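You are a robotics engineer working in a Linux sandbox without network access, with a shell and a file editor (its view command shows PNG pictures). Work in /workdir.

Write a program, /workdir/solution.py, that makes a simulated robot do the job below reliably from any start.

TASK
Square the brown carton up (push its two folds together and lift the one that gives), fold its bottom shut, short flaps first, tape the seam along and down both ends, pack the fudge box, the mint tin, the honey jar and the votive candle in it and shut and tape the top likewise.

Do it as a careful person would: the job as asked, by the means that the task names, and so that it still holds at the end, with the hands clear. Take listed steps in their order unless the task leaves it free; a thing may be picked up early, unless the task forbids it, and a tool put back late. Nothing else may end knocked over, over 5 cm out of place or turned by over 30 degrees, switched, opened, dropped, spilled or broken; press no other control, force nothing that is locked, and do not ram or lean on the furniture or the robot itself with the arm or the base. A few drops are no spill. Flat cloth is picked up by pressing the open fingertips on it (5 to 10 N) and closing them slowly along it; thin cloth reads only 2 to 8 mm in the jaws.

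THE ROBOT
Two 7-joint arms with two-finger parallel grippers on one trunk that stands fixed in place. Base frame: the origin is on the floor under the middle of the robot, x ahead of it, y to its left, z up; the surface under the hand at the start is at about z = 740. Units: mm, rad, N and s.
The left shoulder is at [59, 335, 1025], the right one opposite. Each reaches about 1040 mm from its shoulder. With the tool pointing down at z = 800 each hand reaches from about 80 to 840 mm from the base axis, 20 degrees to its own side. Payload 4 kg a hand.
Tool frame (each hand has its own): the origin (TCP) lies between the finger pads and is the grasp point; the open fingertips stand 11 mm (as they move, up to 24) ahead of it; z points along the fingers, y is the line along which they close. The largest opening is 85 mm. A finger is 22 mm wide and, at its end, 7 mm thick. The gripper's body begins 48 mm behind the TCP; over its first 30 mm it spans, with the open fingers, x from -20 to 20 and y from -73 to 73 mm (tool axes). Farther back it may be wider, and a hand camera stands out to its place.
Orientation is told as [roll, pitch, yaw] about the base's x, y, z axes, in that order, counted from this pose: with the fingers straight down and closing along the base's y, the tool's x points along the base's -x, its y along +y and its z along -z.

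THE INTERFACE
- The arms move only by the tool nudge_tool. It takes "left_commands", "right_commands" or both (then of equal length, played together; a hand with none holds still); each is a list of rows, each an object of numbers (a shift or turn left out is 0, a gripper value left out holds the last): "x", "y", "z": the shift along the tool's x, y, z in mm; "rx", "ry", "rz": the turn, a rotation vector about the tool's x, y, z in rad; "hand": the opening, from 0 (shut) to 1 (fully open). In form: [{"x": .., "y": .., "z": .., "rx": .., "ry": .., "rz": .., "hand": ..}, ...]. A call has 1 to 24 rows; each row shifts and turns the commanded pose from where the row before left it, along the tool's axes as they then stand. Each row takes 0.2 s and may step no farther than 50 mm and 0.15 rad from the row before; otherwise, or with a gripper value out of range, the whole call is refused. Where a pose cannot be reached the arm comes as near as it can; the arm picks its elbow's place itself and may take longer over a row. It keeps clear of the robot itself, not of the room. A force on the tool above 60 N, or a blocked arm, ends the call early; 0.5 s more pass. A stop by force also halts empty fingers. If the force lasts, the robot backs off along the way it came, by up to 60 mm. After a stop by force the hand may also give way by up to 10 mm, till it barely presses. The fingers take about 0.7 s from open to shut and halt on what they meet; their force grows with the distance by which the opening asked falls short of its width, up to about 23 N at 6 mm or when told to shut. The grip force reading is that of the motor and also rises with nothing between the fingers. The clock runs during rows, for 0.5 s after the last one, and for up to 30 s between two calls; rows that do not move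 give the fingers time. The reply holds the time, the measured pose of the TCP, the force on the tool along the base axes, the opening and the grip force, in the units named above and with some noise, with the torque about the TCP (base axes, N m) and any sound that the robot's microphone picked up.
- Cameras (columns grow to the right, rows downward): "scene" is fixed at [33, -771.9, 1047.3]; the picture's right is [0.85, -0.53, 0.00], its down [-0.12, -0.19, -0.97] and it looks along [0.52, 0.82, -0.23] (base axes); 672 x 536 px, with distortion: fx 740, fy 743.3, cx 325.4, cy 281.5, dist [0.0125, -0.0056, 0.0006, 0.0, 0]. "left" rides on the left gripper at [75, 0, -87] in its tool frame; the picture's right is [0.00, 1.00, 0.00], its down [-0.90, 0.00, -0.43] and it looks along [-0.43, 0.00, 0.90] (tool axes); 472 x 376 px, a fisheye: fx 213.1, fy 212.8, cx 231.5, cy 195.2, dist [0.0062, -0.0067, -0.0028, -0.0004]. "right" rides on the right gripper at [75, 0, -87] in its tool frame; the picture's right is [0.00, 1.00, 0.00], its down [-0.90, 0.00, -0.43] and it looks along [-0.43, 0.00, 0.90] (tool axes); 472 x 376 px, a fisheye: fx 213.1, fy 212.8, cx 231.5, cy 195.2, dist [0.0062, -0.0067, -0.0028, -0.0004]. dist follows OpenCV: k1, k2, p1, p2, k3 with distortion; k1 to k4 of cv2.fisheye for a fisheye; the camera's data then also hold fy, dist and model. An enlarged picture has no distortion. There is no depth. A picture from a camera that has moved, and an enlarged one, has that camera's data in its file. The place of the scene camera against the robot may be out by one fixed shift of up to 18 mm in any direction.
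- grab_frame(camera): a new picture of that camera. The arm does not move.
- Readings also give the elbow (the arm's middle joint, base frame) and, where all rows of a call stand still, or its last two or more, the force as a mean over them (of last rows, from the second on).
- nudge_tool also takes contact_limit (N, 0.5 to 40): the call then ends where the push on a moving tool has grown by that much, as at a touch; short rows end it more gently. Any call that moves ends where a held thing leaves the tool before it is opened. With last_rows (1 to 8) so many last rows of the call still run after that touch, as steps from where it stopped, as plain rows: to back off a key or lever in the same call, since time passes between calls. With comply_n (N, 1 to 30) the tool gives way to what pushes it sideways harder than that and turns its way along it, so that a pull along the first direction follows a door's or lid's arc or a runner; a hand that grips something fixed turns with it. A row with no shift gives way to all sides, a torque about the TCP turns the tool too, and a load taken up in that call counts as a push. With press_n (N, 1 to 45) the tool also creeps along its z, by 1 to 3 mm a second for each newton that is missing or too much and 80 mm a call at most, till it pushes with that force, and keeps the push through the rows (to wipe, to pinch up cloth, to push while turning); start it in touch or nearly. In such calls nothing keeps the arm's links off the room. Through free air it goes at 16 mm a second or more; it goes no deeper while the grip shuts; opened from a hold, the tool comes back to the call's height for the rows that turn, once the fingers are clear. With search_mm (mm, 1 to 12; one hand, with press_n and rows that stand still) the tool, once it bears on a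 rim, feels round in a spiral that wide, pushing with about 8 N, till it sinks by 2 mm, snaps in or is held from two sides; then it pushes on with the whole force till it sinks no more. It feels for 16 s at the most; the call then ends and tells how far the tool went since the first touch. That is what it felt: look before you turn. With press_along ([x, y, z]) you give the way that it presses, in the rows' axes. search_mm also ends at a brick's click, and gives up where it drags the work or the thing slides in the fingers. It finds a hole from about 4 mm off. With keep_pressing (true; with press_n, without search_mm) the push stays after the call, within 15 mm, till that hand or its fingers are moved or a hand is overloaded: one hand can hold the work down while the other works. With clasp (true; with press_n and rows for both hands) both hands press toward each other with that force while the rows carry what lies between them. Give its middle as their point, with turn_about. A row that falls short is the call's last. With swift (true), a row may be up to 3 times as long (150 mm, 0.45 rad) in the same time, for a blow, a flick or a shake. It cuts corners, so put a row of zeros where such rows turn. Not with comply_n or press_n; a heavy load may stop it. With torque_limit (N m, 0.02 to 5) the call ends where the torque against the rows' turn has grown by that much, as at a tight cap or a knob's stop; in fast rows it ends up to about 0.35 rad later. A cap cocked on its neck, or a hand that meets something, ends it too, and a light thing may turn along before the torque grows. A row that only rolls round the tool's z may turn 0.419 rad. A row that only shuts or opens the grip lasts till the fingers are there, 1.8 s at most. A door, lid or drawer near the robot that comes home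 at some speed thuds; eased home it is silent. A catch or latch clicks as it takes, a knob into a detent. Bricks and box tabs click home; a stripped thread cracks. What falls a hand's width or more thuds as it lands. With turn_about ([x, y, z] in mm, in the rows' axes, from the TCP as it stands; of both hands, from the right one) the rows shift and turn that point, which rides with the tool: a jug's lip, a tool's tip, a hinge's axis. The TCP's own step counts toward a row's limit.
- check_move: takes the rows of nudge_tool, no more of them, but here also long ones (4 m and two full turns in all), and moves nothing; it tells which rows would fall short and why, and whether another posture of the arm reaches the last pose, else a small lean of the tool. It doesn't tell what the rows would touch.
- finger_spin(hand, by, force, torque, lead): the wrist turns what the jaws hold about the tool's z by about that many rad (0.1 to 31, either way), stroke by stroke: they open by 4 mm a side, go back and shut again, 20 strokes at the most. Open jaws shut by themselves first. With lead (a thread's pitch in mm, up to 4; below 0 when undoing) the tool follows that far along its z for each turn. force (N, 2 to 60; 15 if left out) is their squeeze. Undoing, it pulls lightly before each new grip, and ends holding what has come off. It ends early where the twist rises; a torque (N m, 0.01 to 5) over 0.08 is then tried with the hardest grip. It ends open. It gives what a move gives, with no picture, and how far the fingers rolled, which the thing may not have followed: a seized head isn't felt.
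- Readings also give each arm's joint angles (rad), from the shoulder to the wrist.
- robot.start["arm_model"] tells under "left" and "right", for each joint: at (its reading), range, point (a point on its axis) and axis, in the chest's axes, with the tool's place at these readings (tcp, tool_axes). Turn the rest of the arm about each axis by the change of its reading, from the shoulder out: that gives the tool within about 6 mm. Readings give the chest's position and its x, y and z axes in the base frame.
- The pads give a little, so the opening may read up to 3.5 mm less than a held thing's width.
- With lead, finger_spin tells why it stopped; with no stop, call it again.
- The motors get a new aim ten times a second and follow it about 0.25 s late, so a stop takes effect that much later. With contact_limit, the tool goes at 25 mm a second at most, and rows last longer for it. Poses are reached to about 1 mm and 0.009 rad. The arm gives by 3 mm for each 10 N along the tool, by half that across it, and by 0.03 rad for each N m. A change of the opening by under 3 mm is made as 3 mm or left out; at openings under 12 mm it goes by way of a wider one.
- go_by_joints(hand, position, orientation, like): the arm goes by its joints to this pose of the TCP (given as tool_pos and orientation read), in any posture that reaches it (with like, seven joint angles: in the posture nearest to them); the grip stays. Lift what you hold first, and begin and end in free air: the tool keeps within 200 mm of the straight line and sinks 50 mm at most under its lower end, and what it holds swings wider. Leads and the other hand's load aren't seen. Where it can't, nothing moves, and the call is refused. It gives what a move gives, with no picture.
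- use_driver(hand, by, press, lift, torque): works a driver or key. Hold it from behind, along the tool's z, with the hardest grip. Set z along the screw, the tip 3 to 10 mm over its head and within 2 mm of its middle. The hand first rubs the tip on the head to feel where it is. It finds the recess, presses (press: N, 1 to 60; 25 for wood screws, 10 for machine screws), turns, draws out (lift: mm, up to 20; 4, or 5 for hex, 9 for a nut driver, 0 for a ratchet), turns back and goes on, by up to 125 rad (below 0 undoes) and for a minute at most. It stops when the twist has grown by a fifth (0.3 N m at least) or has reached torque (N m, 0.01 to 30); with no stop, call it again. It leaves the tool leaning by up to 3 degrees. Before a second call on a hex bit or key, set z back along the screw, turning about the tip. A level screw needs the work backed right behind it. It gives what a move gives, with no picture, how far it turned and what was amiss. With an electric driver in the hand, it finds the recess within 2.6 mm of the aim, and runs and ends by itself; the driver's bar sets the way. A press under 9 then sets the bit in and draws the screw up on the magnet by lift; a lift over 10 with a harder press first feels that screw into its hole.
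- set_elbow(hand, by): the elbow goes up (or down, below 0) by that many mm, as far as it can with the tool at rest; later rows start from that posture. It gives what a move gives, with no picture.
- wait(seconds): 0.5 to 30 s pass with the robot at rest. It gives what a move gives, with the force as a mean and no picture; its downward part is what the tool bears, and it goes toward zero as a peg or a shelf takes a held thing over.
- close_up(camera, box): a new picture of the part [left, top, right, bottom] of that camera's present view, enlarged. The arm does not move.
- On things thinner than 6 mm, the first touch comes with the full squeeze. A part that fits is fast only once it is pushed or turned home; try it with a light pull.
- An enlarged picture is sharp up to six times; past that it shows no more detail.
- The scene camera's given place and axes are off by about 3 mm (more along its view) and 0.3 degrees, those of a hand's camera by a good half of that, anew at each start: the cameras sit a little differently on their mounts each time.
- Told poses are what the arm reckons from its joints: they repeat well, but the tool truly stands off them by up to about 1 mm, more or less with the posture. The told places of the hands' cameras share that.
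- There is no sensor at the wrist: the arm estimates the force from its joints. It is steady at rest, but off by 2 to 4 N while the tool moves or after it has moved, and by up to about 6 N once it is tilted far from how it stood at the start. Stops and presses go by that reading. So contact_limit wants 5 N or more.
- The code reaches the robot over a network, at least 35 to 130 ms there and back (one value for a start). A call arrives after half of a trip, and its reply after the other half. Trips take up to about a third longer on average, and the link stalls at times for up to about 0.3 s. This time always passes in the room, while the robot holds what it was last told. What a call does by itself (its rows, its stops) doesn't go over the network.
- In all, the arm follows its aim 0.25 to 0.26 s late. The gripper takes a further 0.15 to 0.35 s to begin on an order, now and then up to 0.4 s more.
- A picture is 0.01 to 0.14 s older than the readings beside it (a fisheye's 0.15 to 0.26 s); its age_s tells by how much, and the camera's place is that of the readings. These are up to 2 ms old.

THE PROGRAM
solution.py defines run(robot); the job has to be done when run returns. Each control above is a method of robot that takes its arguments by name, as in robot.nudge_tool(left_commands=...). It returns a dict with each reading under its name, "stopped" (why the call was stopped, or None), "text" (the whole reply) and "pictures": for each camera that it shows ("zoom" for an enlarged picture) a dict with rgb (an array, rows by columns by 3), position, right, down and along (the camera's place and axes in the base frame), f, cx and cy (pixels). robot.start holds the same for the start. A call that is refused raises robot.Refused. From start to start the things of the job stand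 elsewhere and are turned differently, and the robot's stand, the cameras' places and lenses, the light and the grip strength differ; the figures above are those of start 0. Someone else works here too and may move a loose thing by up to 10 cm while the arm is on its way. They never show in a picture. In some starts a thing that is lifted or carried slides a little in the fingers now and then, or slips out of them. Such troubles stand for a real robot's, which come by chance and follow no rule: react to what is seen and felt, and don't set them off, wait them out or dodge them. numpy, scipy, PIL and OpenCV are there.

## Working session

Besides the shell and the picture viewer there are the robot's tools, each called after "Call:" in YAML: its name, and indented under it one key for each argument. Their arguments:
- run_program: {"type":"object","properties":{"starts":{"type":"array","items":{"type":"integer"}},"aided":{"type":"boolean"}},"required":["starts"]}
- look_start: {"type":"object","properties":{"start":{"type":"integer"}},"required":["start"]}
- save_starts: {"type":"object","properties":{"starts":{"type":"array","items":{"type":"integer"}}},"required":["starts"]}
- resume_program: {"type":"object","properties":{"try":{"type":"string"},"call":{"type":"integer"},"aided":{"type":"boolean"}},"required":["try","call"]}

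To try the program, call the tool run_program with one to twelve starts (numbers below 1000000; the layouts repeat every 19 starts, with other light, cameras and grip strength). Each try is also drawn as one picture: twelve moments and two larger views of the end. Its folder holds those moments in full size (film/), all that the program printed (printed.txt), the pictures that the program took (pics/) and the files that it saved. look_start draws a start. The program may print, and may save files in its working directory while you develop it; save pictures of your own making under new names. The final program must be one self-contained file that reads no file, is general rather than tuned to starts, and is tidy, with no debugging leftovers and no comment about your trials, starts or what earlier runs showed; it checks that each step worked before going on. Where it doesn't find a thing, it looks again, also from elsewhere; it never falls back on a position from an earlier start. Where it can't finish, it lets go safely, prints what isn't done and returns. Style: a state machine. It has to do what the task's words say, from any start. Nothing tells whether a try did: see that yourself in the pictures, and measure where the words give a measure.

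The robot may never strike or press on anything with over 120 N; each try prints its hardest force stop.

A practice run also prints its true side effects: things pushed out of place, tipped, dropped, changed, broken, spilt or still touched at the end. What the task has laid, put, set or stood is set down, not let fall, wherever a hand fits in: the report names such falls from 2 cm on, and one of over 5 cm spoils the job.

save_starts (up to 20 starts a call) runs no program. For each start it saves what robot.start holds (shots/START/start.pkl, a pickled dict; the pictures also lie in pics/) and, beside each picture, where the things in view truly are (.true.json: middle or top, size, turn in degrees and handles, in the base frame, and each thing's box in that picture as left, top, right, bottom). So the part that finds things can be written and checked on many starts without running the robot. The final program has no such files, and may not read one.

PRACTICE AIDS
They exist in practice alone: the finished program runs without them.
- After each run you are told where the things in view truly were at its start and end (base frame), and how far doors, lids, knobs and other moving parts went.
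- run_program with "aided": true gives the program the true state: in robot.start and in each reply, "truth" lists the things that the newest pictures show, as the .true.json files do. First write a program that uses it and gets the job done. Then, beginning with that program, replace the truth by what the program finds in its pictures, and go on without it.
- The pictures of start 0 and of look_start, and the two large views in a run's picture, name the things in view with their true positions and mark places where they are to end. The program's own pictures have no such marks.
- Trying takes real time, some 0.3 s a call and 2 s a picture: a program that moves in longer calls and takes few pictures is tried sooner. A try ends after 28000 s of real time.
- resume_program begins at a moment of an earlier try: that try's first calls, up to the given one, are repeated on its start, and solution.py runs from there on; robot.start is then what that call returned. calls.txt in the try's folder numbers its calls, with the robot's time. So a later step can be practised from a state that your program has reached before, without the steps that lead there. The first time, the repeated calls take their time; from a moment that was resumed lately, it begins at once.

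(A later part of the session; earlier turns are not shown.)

Call:
resume_program:
  try: "086_start146"
  call: 20

```text
start 146: the program ran to its end; ended at 138 s after 44 calls; force stops 0; side effects: none; picture: runs/087_start146/film.png
truly, at the start (base frame, mm): brown carton middle [344.0, -186.0, 742.0], turned -71.0 degrees; fudge box middle [607.0, 204.0, 755.0], turned -28.0 degrees; brown carton inside top [301.0, -200.0, 818.0], turned -71.0 degrees; mint tin middle [345.0, 160.0, 752.0], turned -91.0 degrees; honey jar middle [438.0, 36.0, 761.0], turned -8.0 degrees; votive candle middle [536.0, -82.0, 759.0], turned 161.0 degrees; brown carton back top flap middle [476.0, -299.0, 751.0], turned to 0.0 degrees (shut 90.0, open 0.0); brown carton back wall middle [392.0, -328.0, 751.0], turned to 178.0 degrees (shut 90.0, open 0.0); brown carton front top flap middle [428.0, -157.0, 742.0], turned to 0.0 degrees (shut 90.0, open 0.0); brown carton left top flap middle [413.0, -125.0, 748.0], turned to 0.0 degrees (shut 90.0, open 0.0); brown carton back bottom flap middle [307.0, -356.0, 751.0], turned to 0.0 degrees (shut 90.0, open 0.0); brown carton left wall middle [332.0, -152.0, 748.0], turned to 2.0 degrees (shut 90.0, open 0.0); leaflet middle [721.0, -124.0, 873.0], turned -98.0 degrees; green tape gun middle [430.0, -526.0, 769.0], turned 24.0 degrees; brown carton front bottom flap middle [259.0, -214.0, 742.0], turned to 0.0 degrees (shut 90.0, open 0.0); brown carton left bottom flap middle [252.0, -179.0, 748.0], turned to 0.0 degrees (shut 90.0, open 0.0)
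truly, at the end (base frame, mm): brown carton middle [322.0, -261.0, 866.0], turned -90.0 degrees; fudge box middle [607.0, 204.0, 755.0], turned -28.0 degrees; brown carton inside top [399.0, -261.0, 911.0], turned -90.0 degrees; mint tin middle [345.0, 160.0, 752.0], turned -91.0 degrees; honey jar middle [438.0, 36.0, 761.0], turned -8.0 degrees; votive candle middle [536.0, -82.0, 759.0], turned 161.0 degrees; brown carton front bottom flap middle [322.0, -261.0, 955.0], turned to 0.1 degrees (shut 90.0, open 0.0); brown carton back bottom flap middle [476.0, -265.0, 955.0], turned to 0.0 degrees (shut 90.0, open 0.0); brown carton left bottom flap middle [398.0, -189.0, 913.0], turned to 90.6 degrees (shut 90.0, open 0.0); brown carton right bottom flap middle [400.0, -337.0, 912.0], turned to 91.9 degrees (shut 90.0, open 0.0); brown carton left wall middle [399.0, -151.0, 866.0], turned to 88.5 degrees (shut 90.0, open 0.0); brown carton right wall middle [399.0, -375.0, 866.0], turned to 88.5 degrees (shut 90.0, open 0.0); brown carton back wall middle [476.0, -265.0, 866.0], turned to 91.5 degrees (shut 90.0, open 0.0); brown carton left top flap middle [399.0, -151.0, 782.0], turned to 0.0 degrees (shut 90.0, open 0.0); brown carton right top flap middle [399.0, -375.0, 782.0], turned to 0.2 degrees (shut 90.0, open 0.0); brown carton front top flap middle [323.0, -261.0, 778.0], turned to 1.1 degrees (shut 90.0, open 0.0)
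truly, parts that move: brown carton back top flap turns from 90 (shut) to 0 (open) degrees: 0 at the start, 0 to 0 on the way, 0 at the end; brown carton back wall turns from 90 (shut) to 0 (open) degrees: 178 at the start, 45 to 178 on the way, 91.5 at the end; brown carton front top flap turns from 90 (shut) to 0 (open) degrees: 0 at the start, 0 to 1.4 on the way, 1.1 at the end; brown carton left top flap turns from 90 (shut) to 0 (open) degrees: 0 at the start, 0 to 0 on the way, 0 at the end; brown carton back bottom flap turns from 90 (shut) to 0 (open) degrees: 0 at the start, 0 to 0 on the way, 0 at the end; brown carton left wall turns from 90 (shut) to 0 (open) degrees: 2 at the start, 2 to 135.1 on the way, 88.5 at the end; brown carton front bottom flap turns from 90 (shut) to 0 (open) degrees: 0 at the start, 0 to 0.1 on the way, 0.1 at the end; brown carton left bottom flap turns from 90 (shut) to 0 (open) degrees: 0 at the start, 0 to 150.6 on the way, 90.6 at the end
Not done: fold the bottom shut, tape the bottom, turn the carton over, pack the fudge box, pack the mint tin, pack the honey jar, pack the votive candle, fold the top shut, tape the top
```

```bash
cd /workdir; ls; wc -l src/*.py; cp -r src src_087; grep -n -i "untwist\|SETBACK\|STATE" runs/087_start146/log.txt | head -40
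```

```text
dev
pics
runs
shots
solution.py
src
src_049
src_052
src_053
src_058
src_063
src_066
src_071
src_076
src_079
src_083
src_085
start0
  337 src/a_base.py
  318 src/b_vision.py
  257 src/c_motion.py
  952 src/d_job.py
 1864 total
1:STATE stand_up bottom call 20 carton [ 363.2 -248.3   18.9] station [ 400. -260.    0.]
3: #22 t57 untwist:1030  L F[0 0 2] e[34 -304 -20] g85 q[2.0 0.1 1.9 1.8 3.1 -1.4 3.1] E[54 284 1443]  
5: #23 t58 untwist:1031  L F[0 0 2] e[0 0 0] g85 q[2.0 0.1 1.9 1.8 3.1 -1.4 3.1] E[55 284 1443]  
7:   UNTWIST left [1.991, 0.091, 1.899, 1.77, 3.06, -1.4, 3.063]
8: #24 t68 untwist:1033  L F[0 1 1] e[-34 304 20] g85 q[-0.9 0.1 -0.2 1.6 0.0 1.5 0.7] E[84 368 1443] 
42:STATE fold_short bottom call 53 carton [ 400. -260.    0.] station [ 400. -260.    0.]
53:STATE fold_long bottom call 64 carton [ 398.4 -262.5    0. ] station [ 400. -260.    0.]
```

```bash
cd /workdir; cat src/a_base.py src/c_motion.py
```

```text
"""Square up a flat carton, tape its bottom, pack four goods into it and tape its top.

Lengths are in mm, angles in degrees and forces in N. A waypoint is (position, orientation)
or (position, orientation, opening). The job is the state machine in class Job.
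"""
import math
import re
from collections import Counter, namedtuple
from contextlib import suppress
from functools import partial
from itertools import product, zip_longest

import cv2
import numpy as np
from scipy.spatial import ConvexHull
from scipy.spatial.transform import Rotation

X, Y, Z = np.eye(3)
HANDS = ("left", "right")
SIDE = {"left": 1, "right": -1}
TABLE, NEAR_EDGE = 740.0, 205.0
FULL_OPENING = 85.0
TOOL_AT_REST = np.diag([-1.0, 1.0, -1.0])
CAMERA_OUT, CAMERA_BACK = 75.0, 87.0
UPPER_ARM, FOREARM, WRIST_BACK = 420.0, 315.0, 309.0
FULL_BEND = 108.0
USUAL_POSTURE = [-0.3, 0.3, -0.4, 1.5, 0.0, 1.3, 0.0]
POSTURE_SLACK = [1.3, math.inf, 1.1, math.inf, 1.3, 1.0, math.inf]
EASY_REACH, FULL_REACH = (300.0, 660.0), (280.0, 705.0)

BOARD = 3.5
FLAP = 75.0
HALF_LENGTH, HALF_WIDTH, HALF_TUBE = 113.5, 78.5, 125.5
FLAT_HALF_LENGTH, FLAT_THICKNESS = 185.0, 10.0
TOP = {"bottom": TABLE + 180.0, "top": TABLE + 106.0}

# Where the gun's handle is held, and how steeply the gun then hangs.
Hold = namedtuple("Hold", "point droop")
MIDDLE_HOLD, END_HOLD = Hold(np.array([-70.0, -17.0, 0.0]), 42.0), Hold(np.array([-130.0, -17.0, 0.0]), 62.0)
GUN_ROLL = np.array([35.0, 7.5, 0.0])
GUN_ROLLER = np.array([141.0, -50.0, 0.0])
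GUN_HANG = (-59.0, 17.5, 60.5, 45.4)

# How the gun can rest: its turn about its length, its nose's rise and its middle's height.
GUN_RESTS = {"flat": (0, 0, 29.0), "flipped": (180, 4, 27.0),
             "on its roller": (90, 7, 46.0), "on its roll": (-90, 21, 48.0)}

# Up to the height that is shiny, a good mirrors the table. The slot is (across, along) in the
# carton. To keep clear of the walls the hand tilts across the carton and leans along it.
Good = namedtuple("Good", "name length width height shiny slot tilt lean")
GOODS = (
    Good("fudge box", 92.0, 50.0, 30.0, 0.0, (-27.0, 14.0), -17.0, 11.0),
    Good("mint tin", None, 52.0, 25.0, 15.0, (-14.0, -68.0), -10.0, 15.0),
    Good("honey jar", None, 44.0, 42.0, 0.0, (30.0, 26.0), 19.0, 7.0),
    Good("votive candle", None, 44.0, 39.0, 0.0, (30.0, -26.0), 19.0, 7.0),
)
UNDERSIDES = {"mint tin": "bare tin"}

# How the carton is opened: its angle, how far it is rolled on the table, the squeeze, where its
# lowest fold lies, how far the backing finger reaches past its fold, and both fingers' leans.
Bend = namedtuple("Bend", "opened rolled squeeze hinge overlap back_lean lift_lean")
LIFTING = ((8, 8, 14, -35, 0, 0, 4), (12, 12, 10, -35, 0, 0, 4), (20, 20, 6, -37, 0, 0, 4))
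OPENING = ((25, 12, 6, -45, 0, 0, 4), (30, 0, 5, -55, 0, 0, 4), (45, 0, 4, -65, 2, 8, 4),
           (60, 0, 4, -75, 6, 16, 6), (75, 0, 4, -75, 12, 20, 14), (90, 2, 4, -75, 20, 22, 28),
           (105, 15, 4, -75, 20, 20, 32), (120, 30, 4, -75, 20, 18, 32), (130, 40, 4, -75, 20, 15, 32),
           (135, 45, 7, -75, 20, 15, 32))
EASING = ((120, 30, 3, -75, 20, 18, 32), (105, 15, 2, -75, 20, 20, 32), (90, 3, 0, -75, 20, 22, 30),
          (75, 3, -3, -75, 20, 22, 25))

# A colour is a stretch in (log R/G, log G/B) relative to the table's, a radius about it,
# and a range of log brightness.
COLOURS = {
    "table": ((0.0, 0.0), (0.02, 0.02), 0.10, (-1.6, 1.0)),
    "card": ((0.36, 0.12), (0.54, 0.55), 0.14, (-2.0, 1.0)),
    "tape": ((0.54, 0.58), (0.64, 0.90), 0.20, (-1.6, 1.0)),
    "handle": ((-0.28, 0.15), (-0.42, 0.24), 0.16, (-1.6, 0.3)),
    "rubber": ((0.15, -0.20), (0.20, -0.05), 0.25, (-4.0, -0.8)),
    "paper": ((0.16, -0.16), (0.22, -0.07), 0.12, (-0.4, 1.0)),
    "fudge box": ((0.45, -0.10), (1.30, -0.18), 0.18, (-2.0, 0.5)),
    "mint tin": ((-0.25, 0.27), (-1.20, 0.58), 0.22, (-1.4, 0.6)),
    "bare tin": ((0.11, -0.22), (0.20, -0.05), 0.14, (-0.5, 1.0)),
    "honey jar": ((0.36, 0.65), (0.44, 1.00), 0.20, (-1.4, 0.6)),
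    "votive candle": ((0.17, -0.14), (0.23, -0.03), 0.12, (-0.1, 1.0)),
}


class Setback(Exception):
    """A step did not work."""


class OutOfReach(Setback):
    """An arm fell short of its waypoint."""


# ---------------------------------------------------------------- geometry

def vec(*values):
    return np.array(values, float)


def norm(v):
    return float(np.linalg.norm(v))


def unit(v):
    return np.asarray(v, float) / np.linalg.norm(v, axis=-1, keepdims=True)


def sin(degrees):
    return math.sin(math.radians(degrees))


def cos(degrees):
    return math.cos(math.radians(degrees))


def wrap(degrees, period=360.0):
    return (degrees + period / 2) % period - period / 2


def heading(degrees):
    return vec(cos(degrees), sin(degrees), 0)


def bearing(v):
    return math.degrees(math.atan2(v[1], v[0]))


def turn(axis, degrees):
    return cv2.Rodrigues(unit(axis) * math.radians(degrees))[0]


def frame(z, x):
    """The tool's axes with the fingers along z and the camera towards x."""
    z = unit(z)
    x = unit(x - z * (x @ z))
    return np.column_stack([x, np.cross(z, x), z])


def plumb(axes):
    """The axes, swung by the shortest way till the fingers point down."""
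    return Rotation.align_vectors([-Z], [axes[:, 2]])[0].as_matrix() @ axes


def finger_length(opening):
    """How far the fingertips stand ahead of the TCP."""
    return math.sqrt(56.8 ** 2 - (37.06 - (FULL_OPENING - opening) / 2) ** 2) - 32.04


def tip_at(point, axes, opening=0.0):
    """The waypoint that has the fingertips at the point."""
    return point - axes[:, 2] * finger_length(opening), axes, opening


def raised(waypoint, height):
    return (waypoint[0] + Z * height, *waypoint[1:])


def lack(value, wanted):
    return np.maximum(0.0, wanted - value)


class Place:
    """A spot on the table, with the axes n (at the yaw) and t (to the left of n)."""

    def __init__(self, x, y, yaw=0.0):
        self.x, self.y, self.yaw = float(x), float(y), float(yaw)
        self.n, self.t = heading(yaw), heading(yaw + 90)
        self.foot = vec(x, y, 0)

    @property
    def values(self):
        return self.x, self.y, self.yaw

    def at(self, n, t, z):
        return self.foot + self.n * n + self.t * t + Z * z

    def world(self, points):
        return self.foot + np.asarray(points, float) @ np.array([self.n, self.t, Z])

    def local(self, points):
        return (points - self.foot) @ np.column_stack([self.n, self.t, Z])

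    def towards(self, other, share):
        return Place(*(a + (b - a) * share for a, b in zip(self.values, other.values)))

    def close_to(self, other, distance, angle):
        return norm(self.foot - other.foot) <= distance and abs(wrap(self.yaw - other.yaw, 180)) <= angle


# ---------------------------------------------------------------- shapes
# A shape is a function of (x, y, yaw, ...) that gives convex parts as (points, colour).

def slab(ns, ts, zs):
    return np.array([(n, t, z) for n in ns for t in ts for z in zs], float)


def block(half_n, half_t, z0, z1):
    return slab((-half_n, half_n), (-half_t, half_t), (z0, z1))


def drum(centre, radius, z0, z1):
    return np.array([centre + heading(a) * radius + Z * z
                     for a in range(0, 360, 10) for z in (z0, z1)])


def flat_shape(x, y, yaw):
    return [(Place(x, y, yaw).world(block(half_n, half_t, TABLE, TABLE + FLAT_THICKNESS)), "card")
            for half_n, half_t in ((HALF_TUBE, FLAT_HALF_LENGTH - 3), (HALF_TUBE - FLAP, FLAT_HALF_LENGTH))]


def tube_shape(x, y, yaw, height, skew):
    """The squared carton on its side; the place is that of its upper face."""
    points = block(HALF_TUBE, HALF_LENGTH, TABLE, TABLE + height)
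    points[:, 1] += (TABLE + height - points[:, 2]) * sin(skew)
    return [(Place(x, y, yaw).world(points), "card")]


def open_shape(end):
    """The standing carton with all four upper flaps up."""
    rim = TOP[end] + FLAP - BOARD

    def shape(x, y, yaw, skew=0.0):
        points = np.vstack([block(HALF_WIDTH, HALF_LENGTH, TABLE, TOP[end] - 2 * BOARD),
                            block(HALF_WIDTH, HALF_LENGTH - 6, rim, rim),
                            block(HALF_WIDTH - 6, HALF_LENGTH, rim - BOARD, rim - BOARD)])
        points[:, 1] += points[:, 0] * sin(skew)
        return [(Place(x, y, yaw).world(points), "card")]
    return shape


def roof_shape(end):
    """The standing carton with its short flaps down and its long flaps at two angles."""
    hinge = TOP[end] - BOARD

    def shape(x, y, yaw, far=90.0, near=90.0):
        parts = [block(HALF_WIDTH, HALF_LENGTH, TABLE, hinge - 1)]
        for side, angle in ((1, far), (-1, near)):
            parts.append(np.array([
                (side * (HALF_WIDTH - BOARD - r * sin(angle) + d * cos(angle)), t,
                 hinge + r * cos(angle) + d * sin(angle))
                for r in (0, FLAP) for d in (0, BOARD) for t in (3.5 - HALF_LENGTH, HALF_LENGTH - 3.5)]))
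        return [(Place(x, y, yaw).world(part), "card") for part in parts]
    return shape


# A form of the carton: its shape, that shape's further values, and its outline from above.
Form = namedtuple("Form", "name shape extra half_sizes level")
FLAT = Form("flat", flat_shape, (), (HALF_TUBE, FLAT_HALF_LENGTH), TABLE + FLAT_THICKNESS)
TUBE = Form("squared up", tube_shape, (2 * HALF_WIDTH, 0.0), (HALF_TUBE, HALF_LENGTH), TABLE + 2 * HALF_WIDTH)


def open_form(end):
    return Form("open", open_shape(end), (0.0,), (HALF_WIDTH, HALF_LENGTH), TOP[end] + FLAP - BOARD)


def roof_form(end, angle):
    return Form("folded", roof_shape(end), (angle, angle), (HALF_WIDTH, HALF_LENGTH), TOP[end])


def good_shape(good):
    if good.length:
        points = block(good.length / 2, good.width / 2, TABLE, TABLE + good.height)
    else:
        points = drum(0 * X, good.width / 2, TABLE + good.shiny, TABLE + good.height)
    return lambda x, y, yaw=0.0: [(Place(x, y, yaw).world(points), "not table")]


GUN_PARTS = ((drum(GUN_ROLL, 54, -24, 24), "tape"),
             (slab((-153, -22), (-27, -7), (-16, 16)), "handle"),
             (drum(GUN_ROLLER, 12, -27, 27), "rubber"))
HELD_GUN_PARTS = ((np.vstack([GUN_PARTS[0][0], drum(GUN_ROLLER, 12, -24, 24)]), "tape"), GUN_PARTS[1])
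GUN_PLATE = np.array([(n, t, z) for n, t in ((-40, 21), (66, 21), (148, -47), (140, -57), (-40, -35))
                      for z in (-29, -25)], float)


def rested(points, rest):
    """Points of the gun in the frame of the place where it rests in that way."""
    roll, rise, height = GUN_RESTS[rest]
    return points @ (turn(Y, -rise) @ turn(X, roll)).T + Z * (TABLE + height)


def gun_shape(rest):
    """The resting gun. Its plate is a mirror, of no colour, and only hides other parts."""
    parts = GUN_PARTS if rest == "flat" else (*GUN_PARTS, (GUN_PLATE, None))
    return lambda x, y, yaw: [(Place(x, y, yaw).world(rested(points, rest)), colour) for points, colour in parts]


def handle_shape(x, y, yaw):
    """The gun lying flat, with only its handle to go by: the side of its roll mirrors the table."""
    return [(points, colour if colour == "handle" else None) for points, colour in gun_shape("flat")(x, y, yaw)]


def gun_axes(droop):
    """The hanging gun's axes in the tool's frame."""
    return np.column_stack([vec(-cos(droop), 0, sin(droop)), Y, vec(-sin(droop), 0, -cos(droop))])


def held_gun_shape(position, axes):
    """The gun in a hand, as a function of its middle in the tool's frame and its droop."""
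    def shape(x, y, z, droop):
        return [(position + (points @ gun_axes(droop).T + vec(x, y, z)) @ axes.T, colour)
                for points, colour in HELD_GUN_PARTS]
    return shape


def leaflet_shape(x, y, yaw):
    points = np.vstack([slab((0, 192), (-210, 210), (TABLE,)), slab((136,), (-210, 210), (TABLE + 266,))])
    return [(Place(x, y, yaw).world(points), "paper")]


def hand_balls(opening):
    """Balls (x, y, z, radius) in the tool's frame that hold the hand and its wrist."""
    half, end = opening / 2, finger_length(opening)
    balls = [(0, 0, -90, 45), (0, 0, -140, 45), (0, 0, -200, 48), (0, 0, -260, 50), (0, 0, -309, 55),
             (78, 0, -90, 22), (-42, 0, -110, 22)]
    for s in (1, -1):
        balls += [(0, s * (half + 3), end - 11, 11), (0, s * (half + 6), end - 30, 13),
                  (0, s * (half * 0.6 + 22), -40, 18), (0, s * (41 + half * 0.3), -72, 20),
                  (60, s * 25, -165, 25)]
    return np.array(balls, float)


class Obstacles:
    """Convex parts to keep a hand clear of."""

    def __init__(self, parts):
        self.faces = [np.unique(ConvexHull(points).equations.round(4), axis=0) for points, _ in parts]

    def distance(self, points):
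        return np.min([(points @ f[:, :3].T + f[:, 3]).max(axis=1) for f in self.faces], axis=0)

    def room(self, position, axes, opening=0.0):
        balls = hand_balls(opening)
        return float((self.distance(position + balls[:, :3] @ axes.T) - balls[:, 3]).min())


# ---------------------------------------------------------------- motion

class Arm:
    """What one arm can reach."""

    def __init__(self, start, hand):
        model, chest = start["arm_model"][hand], np.array(start["chest axes"], float)
        self.shoulder = model["point"][1] @ chest + start["chest position"]
        self.roll_sense = np.sign(np.dot(model["axis"][6], model["tool_axes"][2]))
        self.middle_roll = 12.0 * SIDE[hand]

    def roll(self, position, orientation):
        """How far the wrist is rolled in a pose with the fingers down and the elbow up."""
        roll = bearing(self.wrist(position, orientation)) - bearing(orientation[:, 0])
        return self.middle_roll + wrap(roll - self.middle_roll)

    def wrist(self, position, orientation, *_):
        """Where the wrist is in that pose, from the shoulder."""
        return position - orientation[:, 2] * WRIST_BACK - self.shoulder

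    def bend(self, position, orientation, *_):
        """How far the wrist is bent in that pose, with the elbow up."""
        wrist = self.wrist(position, orientation)
        up, _, outward = frame(wrist, Z).T
        along = min(1.0, (wrist @ wrist + FOREARM ** 2 - UPPER_ARM ** 2) / (2 * FOREARM * norm(wrist)))
        forearm = outward * along - up * math.sqrt(max(0.0, 1 - along ** 2))
        return math.degrees(math.acos(np.clip(forearm @ orientation[:, 2], -1, 1)))

    def strain(self, waypoints):
        """By how much the wrist comes too near to the shoulder or too far from it, or bends too far."""
        distances = [norm(self.wrist(*waypoint)) for waypoint in waypoints]
        return (lack(min(distances), FULL_REACH[0]) + lack(FULL_REACH[1], max(distances))
                + 3 * lack(FULL_BEND, max(self.bend(*waypoint) for waypoint in waypoints)))

    def eased(self, waypoint):
        """The waypoint, shifted level as far as it takes to be within easy reach."""
        wrist = self.wrist(*waypoint)
        level = np.clip(norm(wrist[:2]), *np.sqrt(lack(wrist[2] ** 2, np.square(EASY_REACH))))
        return (waypoint[0] + (level / norm(wrist[:2]) - 1) * wrist * (1, 1, 0), *waypoint[1:])


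class Leg:
    """The way between two waypoints: a straight line, a swing of the fingers and a twist about them."""

    def __init__(self, start, end):
        self.start, self.end = start, end
        axis = np.cross(start[1][:, 2], end[1][:, 2])
        self.axis = axis if norm(axis) > 1e-9 else X
        self.swing = math.degrees(math.atan2(norm(axis), start[1][:, 2] @ end[1][:, 2]))
        self.twist = bearing((turn(self.axis, self.swing) @ start[1]).T @ end[1][:, 0])
        self.length = norm(end[0] - start[0])

    @property
    def angle(self):
        return math.hypot(self.swing, self.twist)

    def pose(self, share):
        return (self.start[0] + (self.end[0] - self.start[0]) * share,
                turn(self.axis, self.swing * share) @ self.start[1] @ turn(Z, self.twist * share), *self.end[2:])


class Hands:
    """Both arms, moved through waypoints in the base frame."""

    def __init__(self, robot):
        self.robot, self.reading = robot, robot.start
        self.arms = {hand: Arm(robot.start, hand) for hand in HANDS}
        self.aim = {hand: self.pose(hand) for hand in HANDS}
        self.zero = {hand: np.zeros(3) for hand in HANDS}
        self.load = dict.fromkeys(HANDS)
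        self.table = {}
        self.sounds = []

    def pose(self, hand):
        orientation = Rotation.from_euler("xyz", self.reading[hand + "_orientation"]).as_matrix()
        return np.array(self.reading[hand + "_tool_pos"], float), orientation @ TOOL_AT_REST

    def opening(self, hand):
        return float(np.clip(self.reading[hand + "_width"], 0, FULL_OPENING))

    def force(self, hand):
        """The force on the tool since it was last tared."""
        return np.array(self.reading[hand + "_ft_force"], float) - self.zero[hand]

    def tare(self, hand):
        self.zero[hand] = np.array(self.reading[hand + "_ft_force"], float)

    def true_up(self, *hands):
        """In free air: take the measured pose for the aim and the measured force for none."""
        for hand in hands or HANDS:
            position, orientation = self.pose(hand)
            askew = Rotation.from_matrix(orientation.T @ self.aim[hand][1]).magnitude() > 0.015
            self.aim[hand] = position, orientation if askew else self.aim[hand][1]
            self.tare(hand)

    def wait(self, seconds):
        self.take(self.robot.wait(seconds=seconds))

    def take(self, reading):
        self.reading = reading
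        self.sounds += re.findall(r"heard: ([^\n]*)", reading["text"])

    def heard(self, sound):
        return any(sound in line for line in self.sounds)

    def view(self, hand, picture):
        view = View(picture, self.table.get(hand), *self.pose(hand), self.opening(hand), bool(self.load[hand]))
        self.table[hand] = view.reference
        return view

    def look(self, *hands):
        self.wait(0.5)
        return [self.view(hand, self.robot.grab_frame(camera=hand)["pictures"][hand]) for hand in hands]

    def grip(self, hand, opening):
        self.go(**{hand: [(*self.aim[hand], opening)]})
        self.wait(0.5)

    def joints(self, hand):
        return np.array(self.reading[hand + "_joint angles"], float)

    def astray(self, hand):
        """Whether an arm with its fingers down is far from its usual posture."""
        return np.any(np.abs(self.joints(hand) - USUAL_POSTURE) > POSTURE_SLACK)

    def go_by_joints(self, hand, position, orientation):
        """Bring the hand to a pose in free air, with the arm in its usual posture."""
        angles = Rotation.from_matrix(orientation @ TOOL_AT_REST).as_euler("xyz")
        self.take(self.robot.go_by_joints(hand=hand, position=position.tolist(), orientation=angles.tolist(),
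                                          like=USUAL_POSTURE))
        self.true_up(hand)

    def elbow_to(self, hand, height=math.inf):
        """Swing an elbow towards that height, or to the top; one order takes it only part of the way."""
        for _ in range(3):
            before = self.reading[hand + "_elbow"][2]
            if abs(height - before) < 12:
                return
            with suppress(self.robot.Refused):
                self.take(self.robot.set_elbow(hand=hand, by=float(np.clip(height - before, -150, 150))))
            if abs(self.reading[hand + "_elbow"][2] - before) < 12:
                return

    def eased(self, hand, waypoint):
        return self.arms[hand].eased(waypoint)

    def strain(self, pairs):
        return sum(self.arms[hand].strain(way) for hand, way in zip(HANDS, zip(*pairs)))

    def shifted(self, hand, shift, *opening):
        return (self.aim[hand][0] + shift, self.aim[hand][1], *opening)

    def both(self, pairs, **options):
        """Go through pairs of (left, right) waypoints."""
        return self.go([pair[0] for pair in pairs], [pair[1] for pair in pairs], **options)

    def reach(self, pair):
        """Go to a pair of waypoints in stages, and lift an elbow that swings out till its wrist straightens."""
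        legs = [self.legs(hand, [waypoint])[0] for hand, waypoint in zip(HANDS, pair)]
        for share in (1 / 3, 2 / 3, 1):
            self.both([[leg.pose(share) for leg in legs]])
            for hand in HANDS:
                if abs(self.joints(hand)[5]) < 1:
                    self.elbow_to(hand)

    def go(self, left=(), right=(), step=48.0, spin=8.3, touch=None):
        """Go through the waypoints, the hands reaching their k-th ones together.

        No row is longer than step or turns by more than spin. With touch, a push of that
        many N ends the move, and the result is False.
        """
        legs = {hand: self.legs(hand, way) for hand, way in zip(HANDS, (left, right)) if len(way)}
        poses = {hand: [] for hand in legs}
        for together in zip_longest(*legs.values()):
            count = max(max(1, math.ceil(max(leg.length / step, leg.angle / spin) - 1e-6))
                        for leg in together if leg)
            for hand, leg in zip(legs, together):
                poses[hand] += [leg.pose((k + 1) / count) if leg else poses[hand][-1] for k in range(count)]
        return self.play(poses, touch)

    def legs(self, hand, way):
        """The legs between the waypoints: the long way round where the wrist's stop is between."""
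        arm, legs = self.arms[hand], []
        roll = arm.roll_sense * math.degrees(self.joints(hand)[6])
        for start, end in zip([self.aim[hand], *way], way):
            leg = Leg(start, end)
            roll += leg.twist
            if end[1][2, 2] < -0.8:
                wanted = arm.roll(*end[:2])
                turns = round((wanted - roll) / 360)
                if leg.angle > 40:
                    leg.twist, roll = leg.twist + 360 * turns, wanted
                else:
                    roll = wanted - 360 * turns
            legs.append(leg)
        return legs

    def rows(self, hand, poses):
        """The rows that lead from the hand's aim through the poses."""
        rows = []
        for position, orientation, *opening in poses:
            here, axes = self.aim[hand]
            change = [*axes.T @ (position - here), *Rotation.from_matrix(axes.T @ orientation).as_rotvec()]
            rows.append(dict(zip(("x", "y", "z", "rx", "ry", "rz"), map(float, change))))
            if opening:
                rows[-1]["hand"] = min(1.0, opening[0] / FULL_OPENING)
            self.aim[hand] = position, orientation
        return rows

    def play(self, poses, touch):
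        """Send the poses, 24 to a call; a row that falls a little short does not end the move."""
        for first in range(0, max(map(len, poses.values()), default=0), 24):
            commands = {hand + "_commands": self.rows(hand, way[first:first + 24]) for hand, way in poses.items()}
            self.take(self.robot.nudge_tool(**commands, **({"contact_limit": touch} if touch else {})))
            stop = self.reading["stopped"] or ""
            short = re.search(r".*out of reach.*short by (\S+) mm and (\S+) rad.*", self.reading["text"])
            if not (stop or short):
                continue
            aims = self.aim
            self.aim = {hand: self.pose(hand) if stop or hand in poses else aims[hand] for hand in HANDS}
            if touch and "as much as was asked" in stop:
                return False
            if stop and "left the tool" not in stop:
                raise Setback(stop)
            if not stop and (float(short[1]) > 8 or float(short[2]) > 0.05):
                raise OutOfReach(short[0])
            self.wait(0.5)
            self.check_loads()
            played = first + int(re.search(r"row (\d+)", stop or short[0])[1]) - bool(stop)
            return self.go(**{hand: poses[hand][played:] if hand in poses else [aims[hand]] for hand in HANDS},
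                           touch=touch)
        self.check_loads()
        return True

    def check_loads(self):
        for hand, load in self.load.items():
            if load and self.opening(hand) < 8:
                self.load[hand] = None
                raise Setback(f"the {load} slipped out of the {hand} hand")


def above(point, distance, yaw=0.0, opening=FULL_OPENING):
    """The waypoint that has a hand's camera that far over the point."""
    return (point + Z * (distance - CAMERA_BACK) - heading(yaw) * CAMERA_OUT,
            frame(-Z, heading(yaw)), opening)


def clasp(point, along, gap, camera, slant):
    """Both shut hands at the carton's end walls, their fingers slanted about the camera's side."""
    outward, pair = np.cross(camera, along), []
    for side in (1, -1):
        axes = frame(-side * along * cos(slant) - outward * sin(slant), camera)
        upper_edge = 7 * (outward * cos(slant) - side * along * sin(slant))
        pair.append(tip_at(point + side * along * (HALF_LENGTH + gap) + 7 * outward - upper_edge, axes))
    return pair
```

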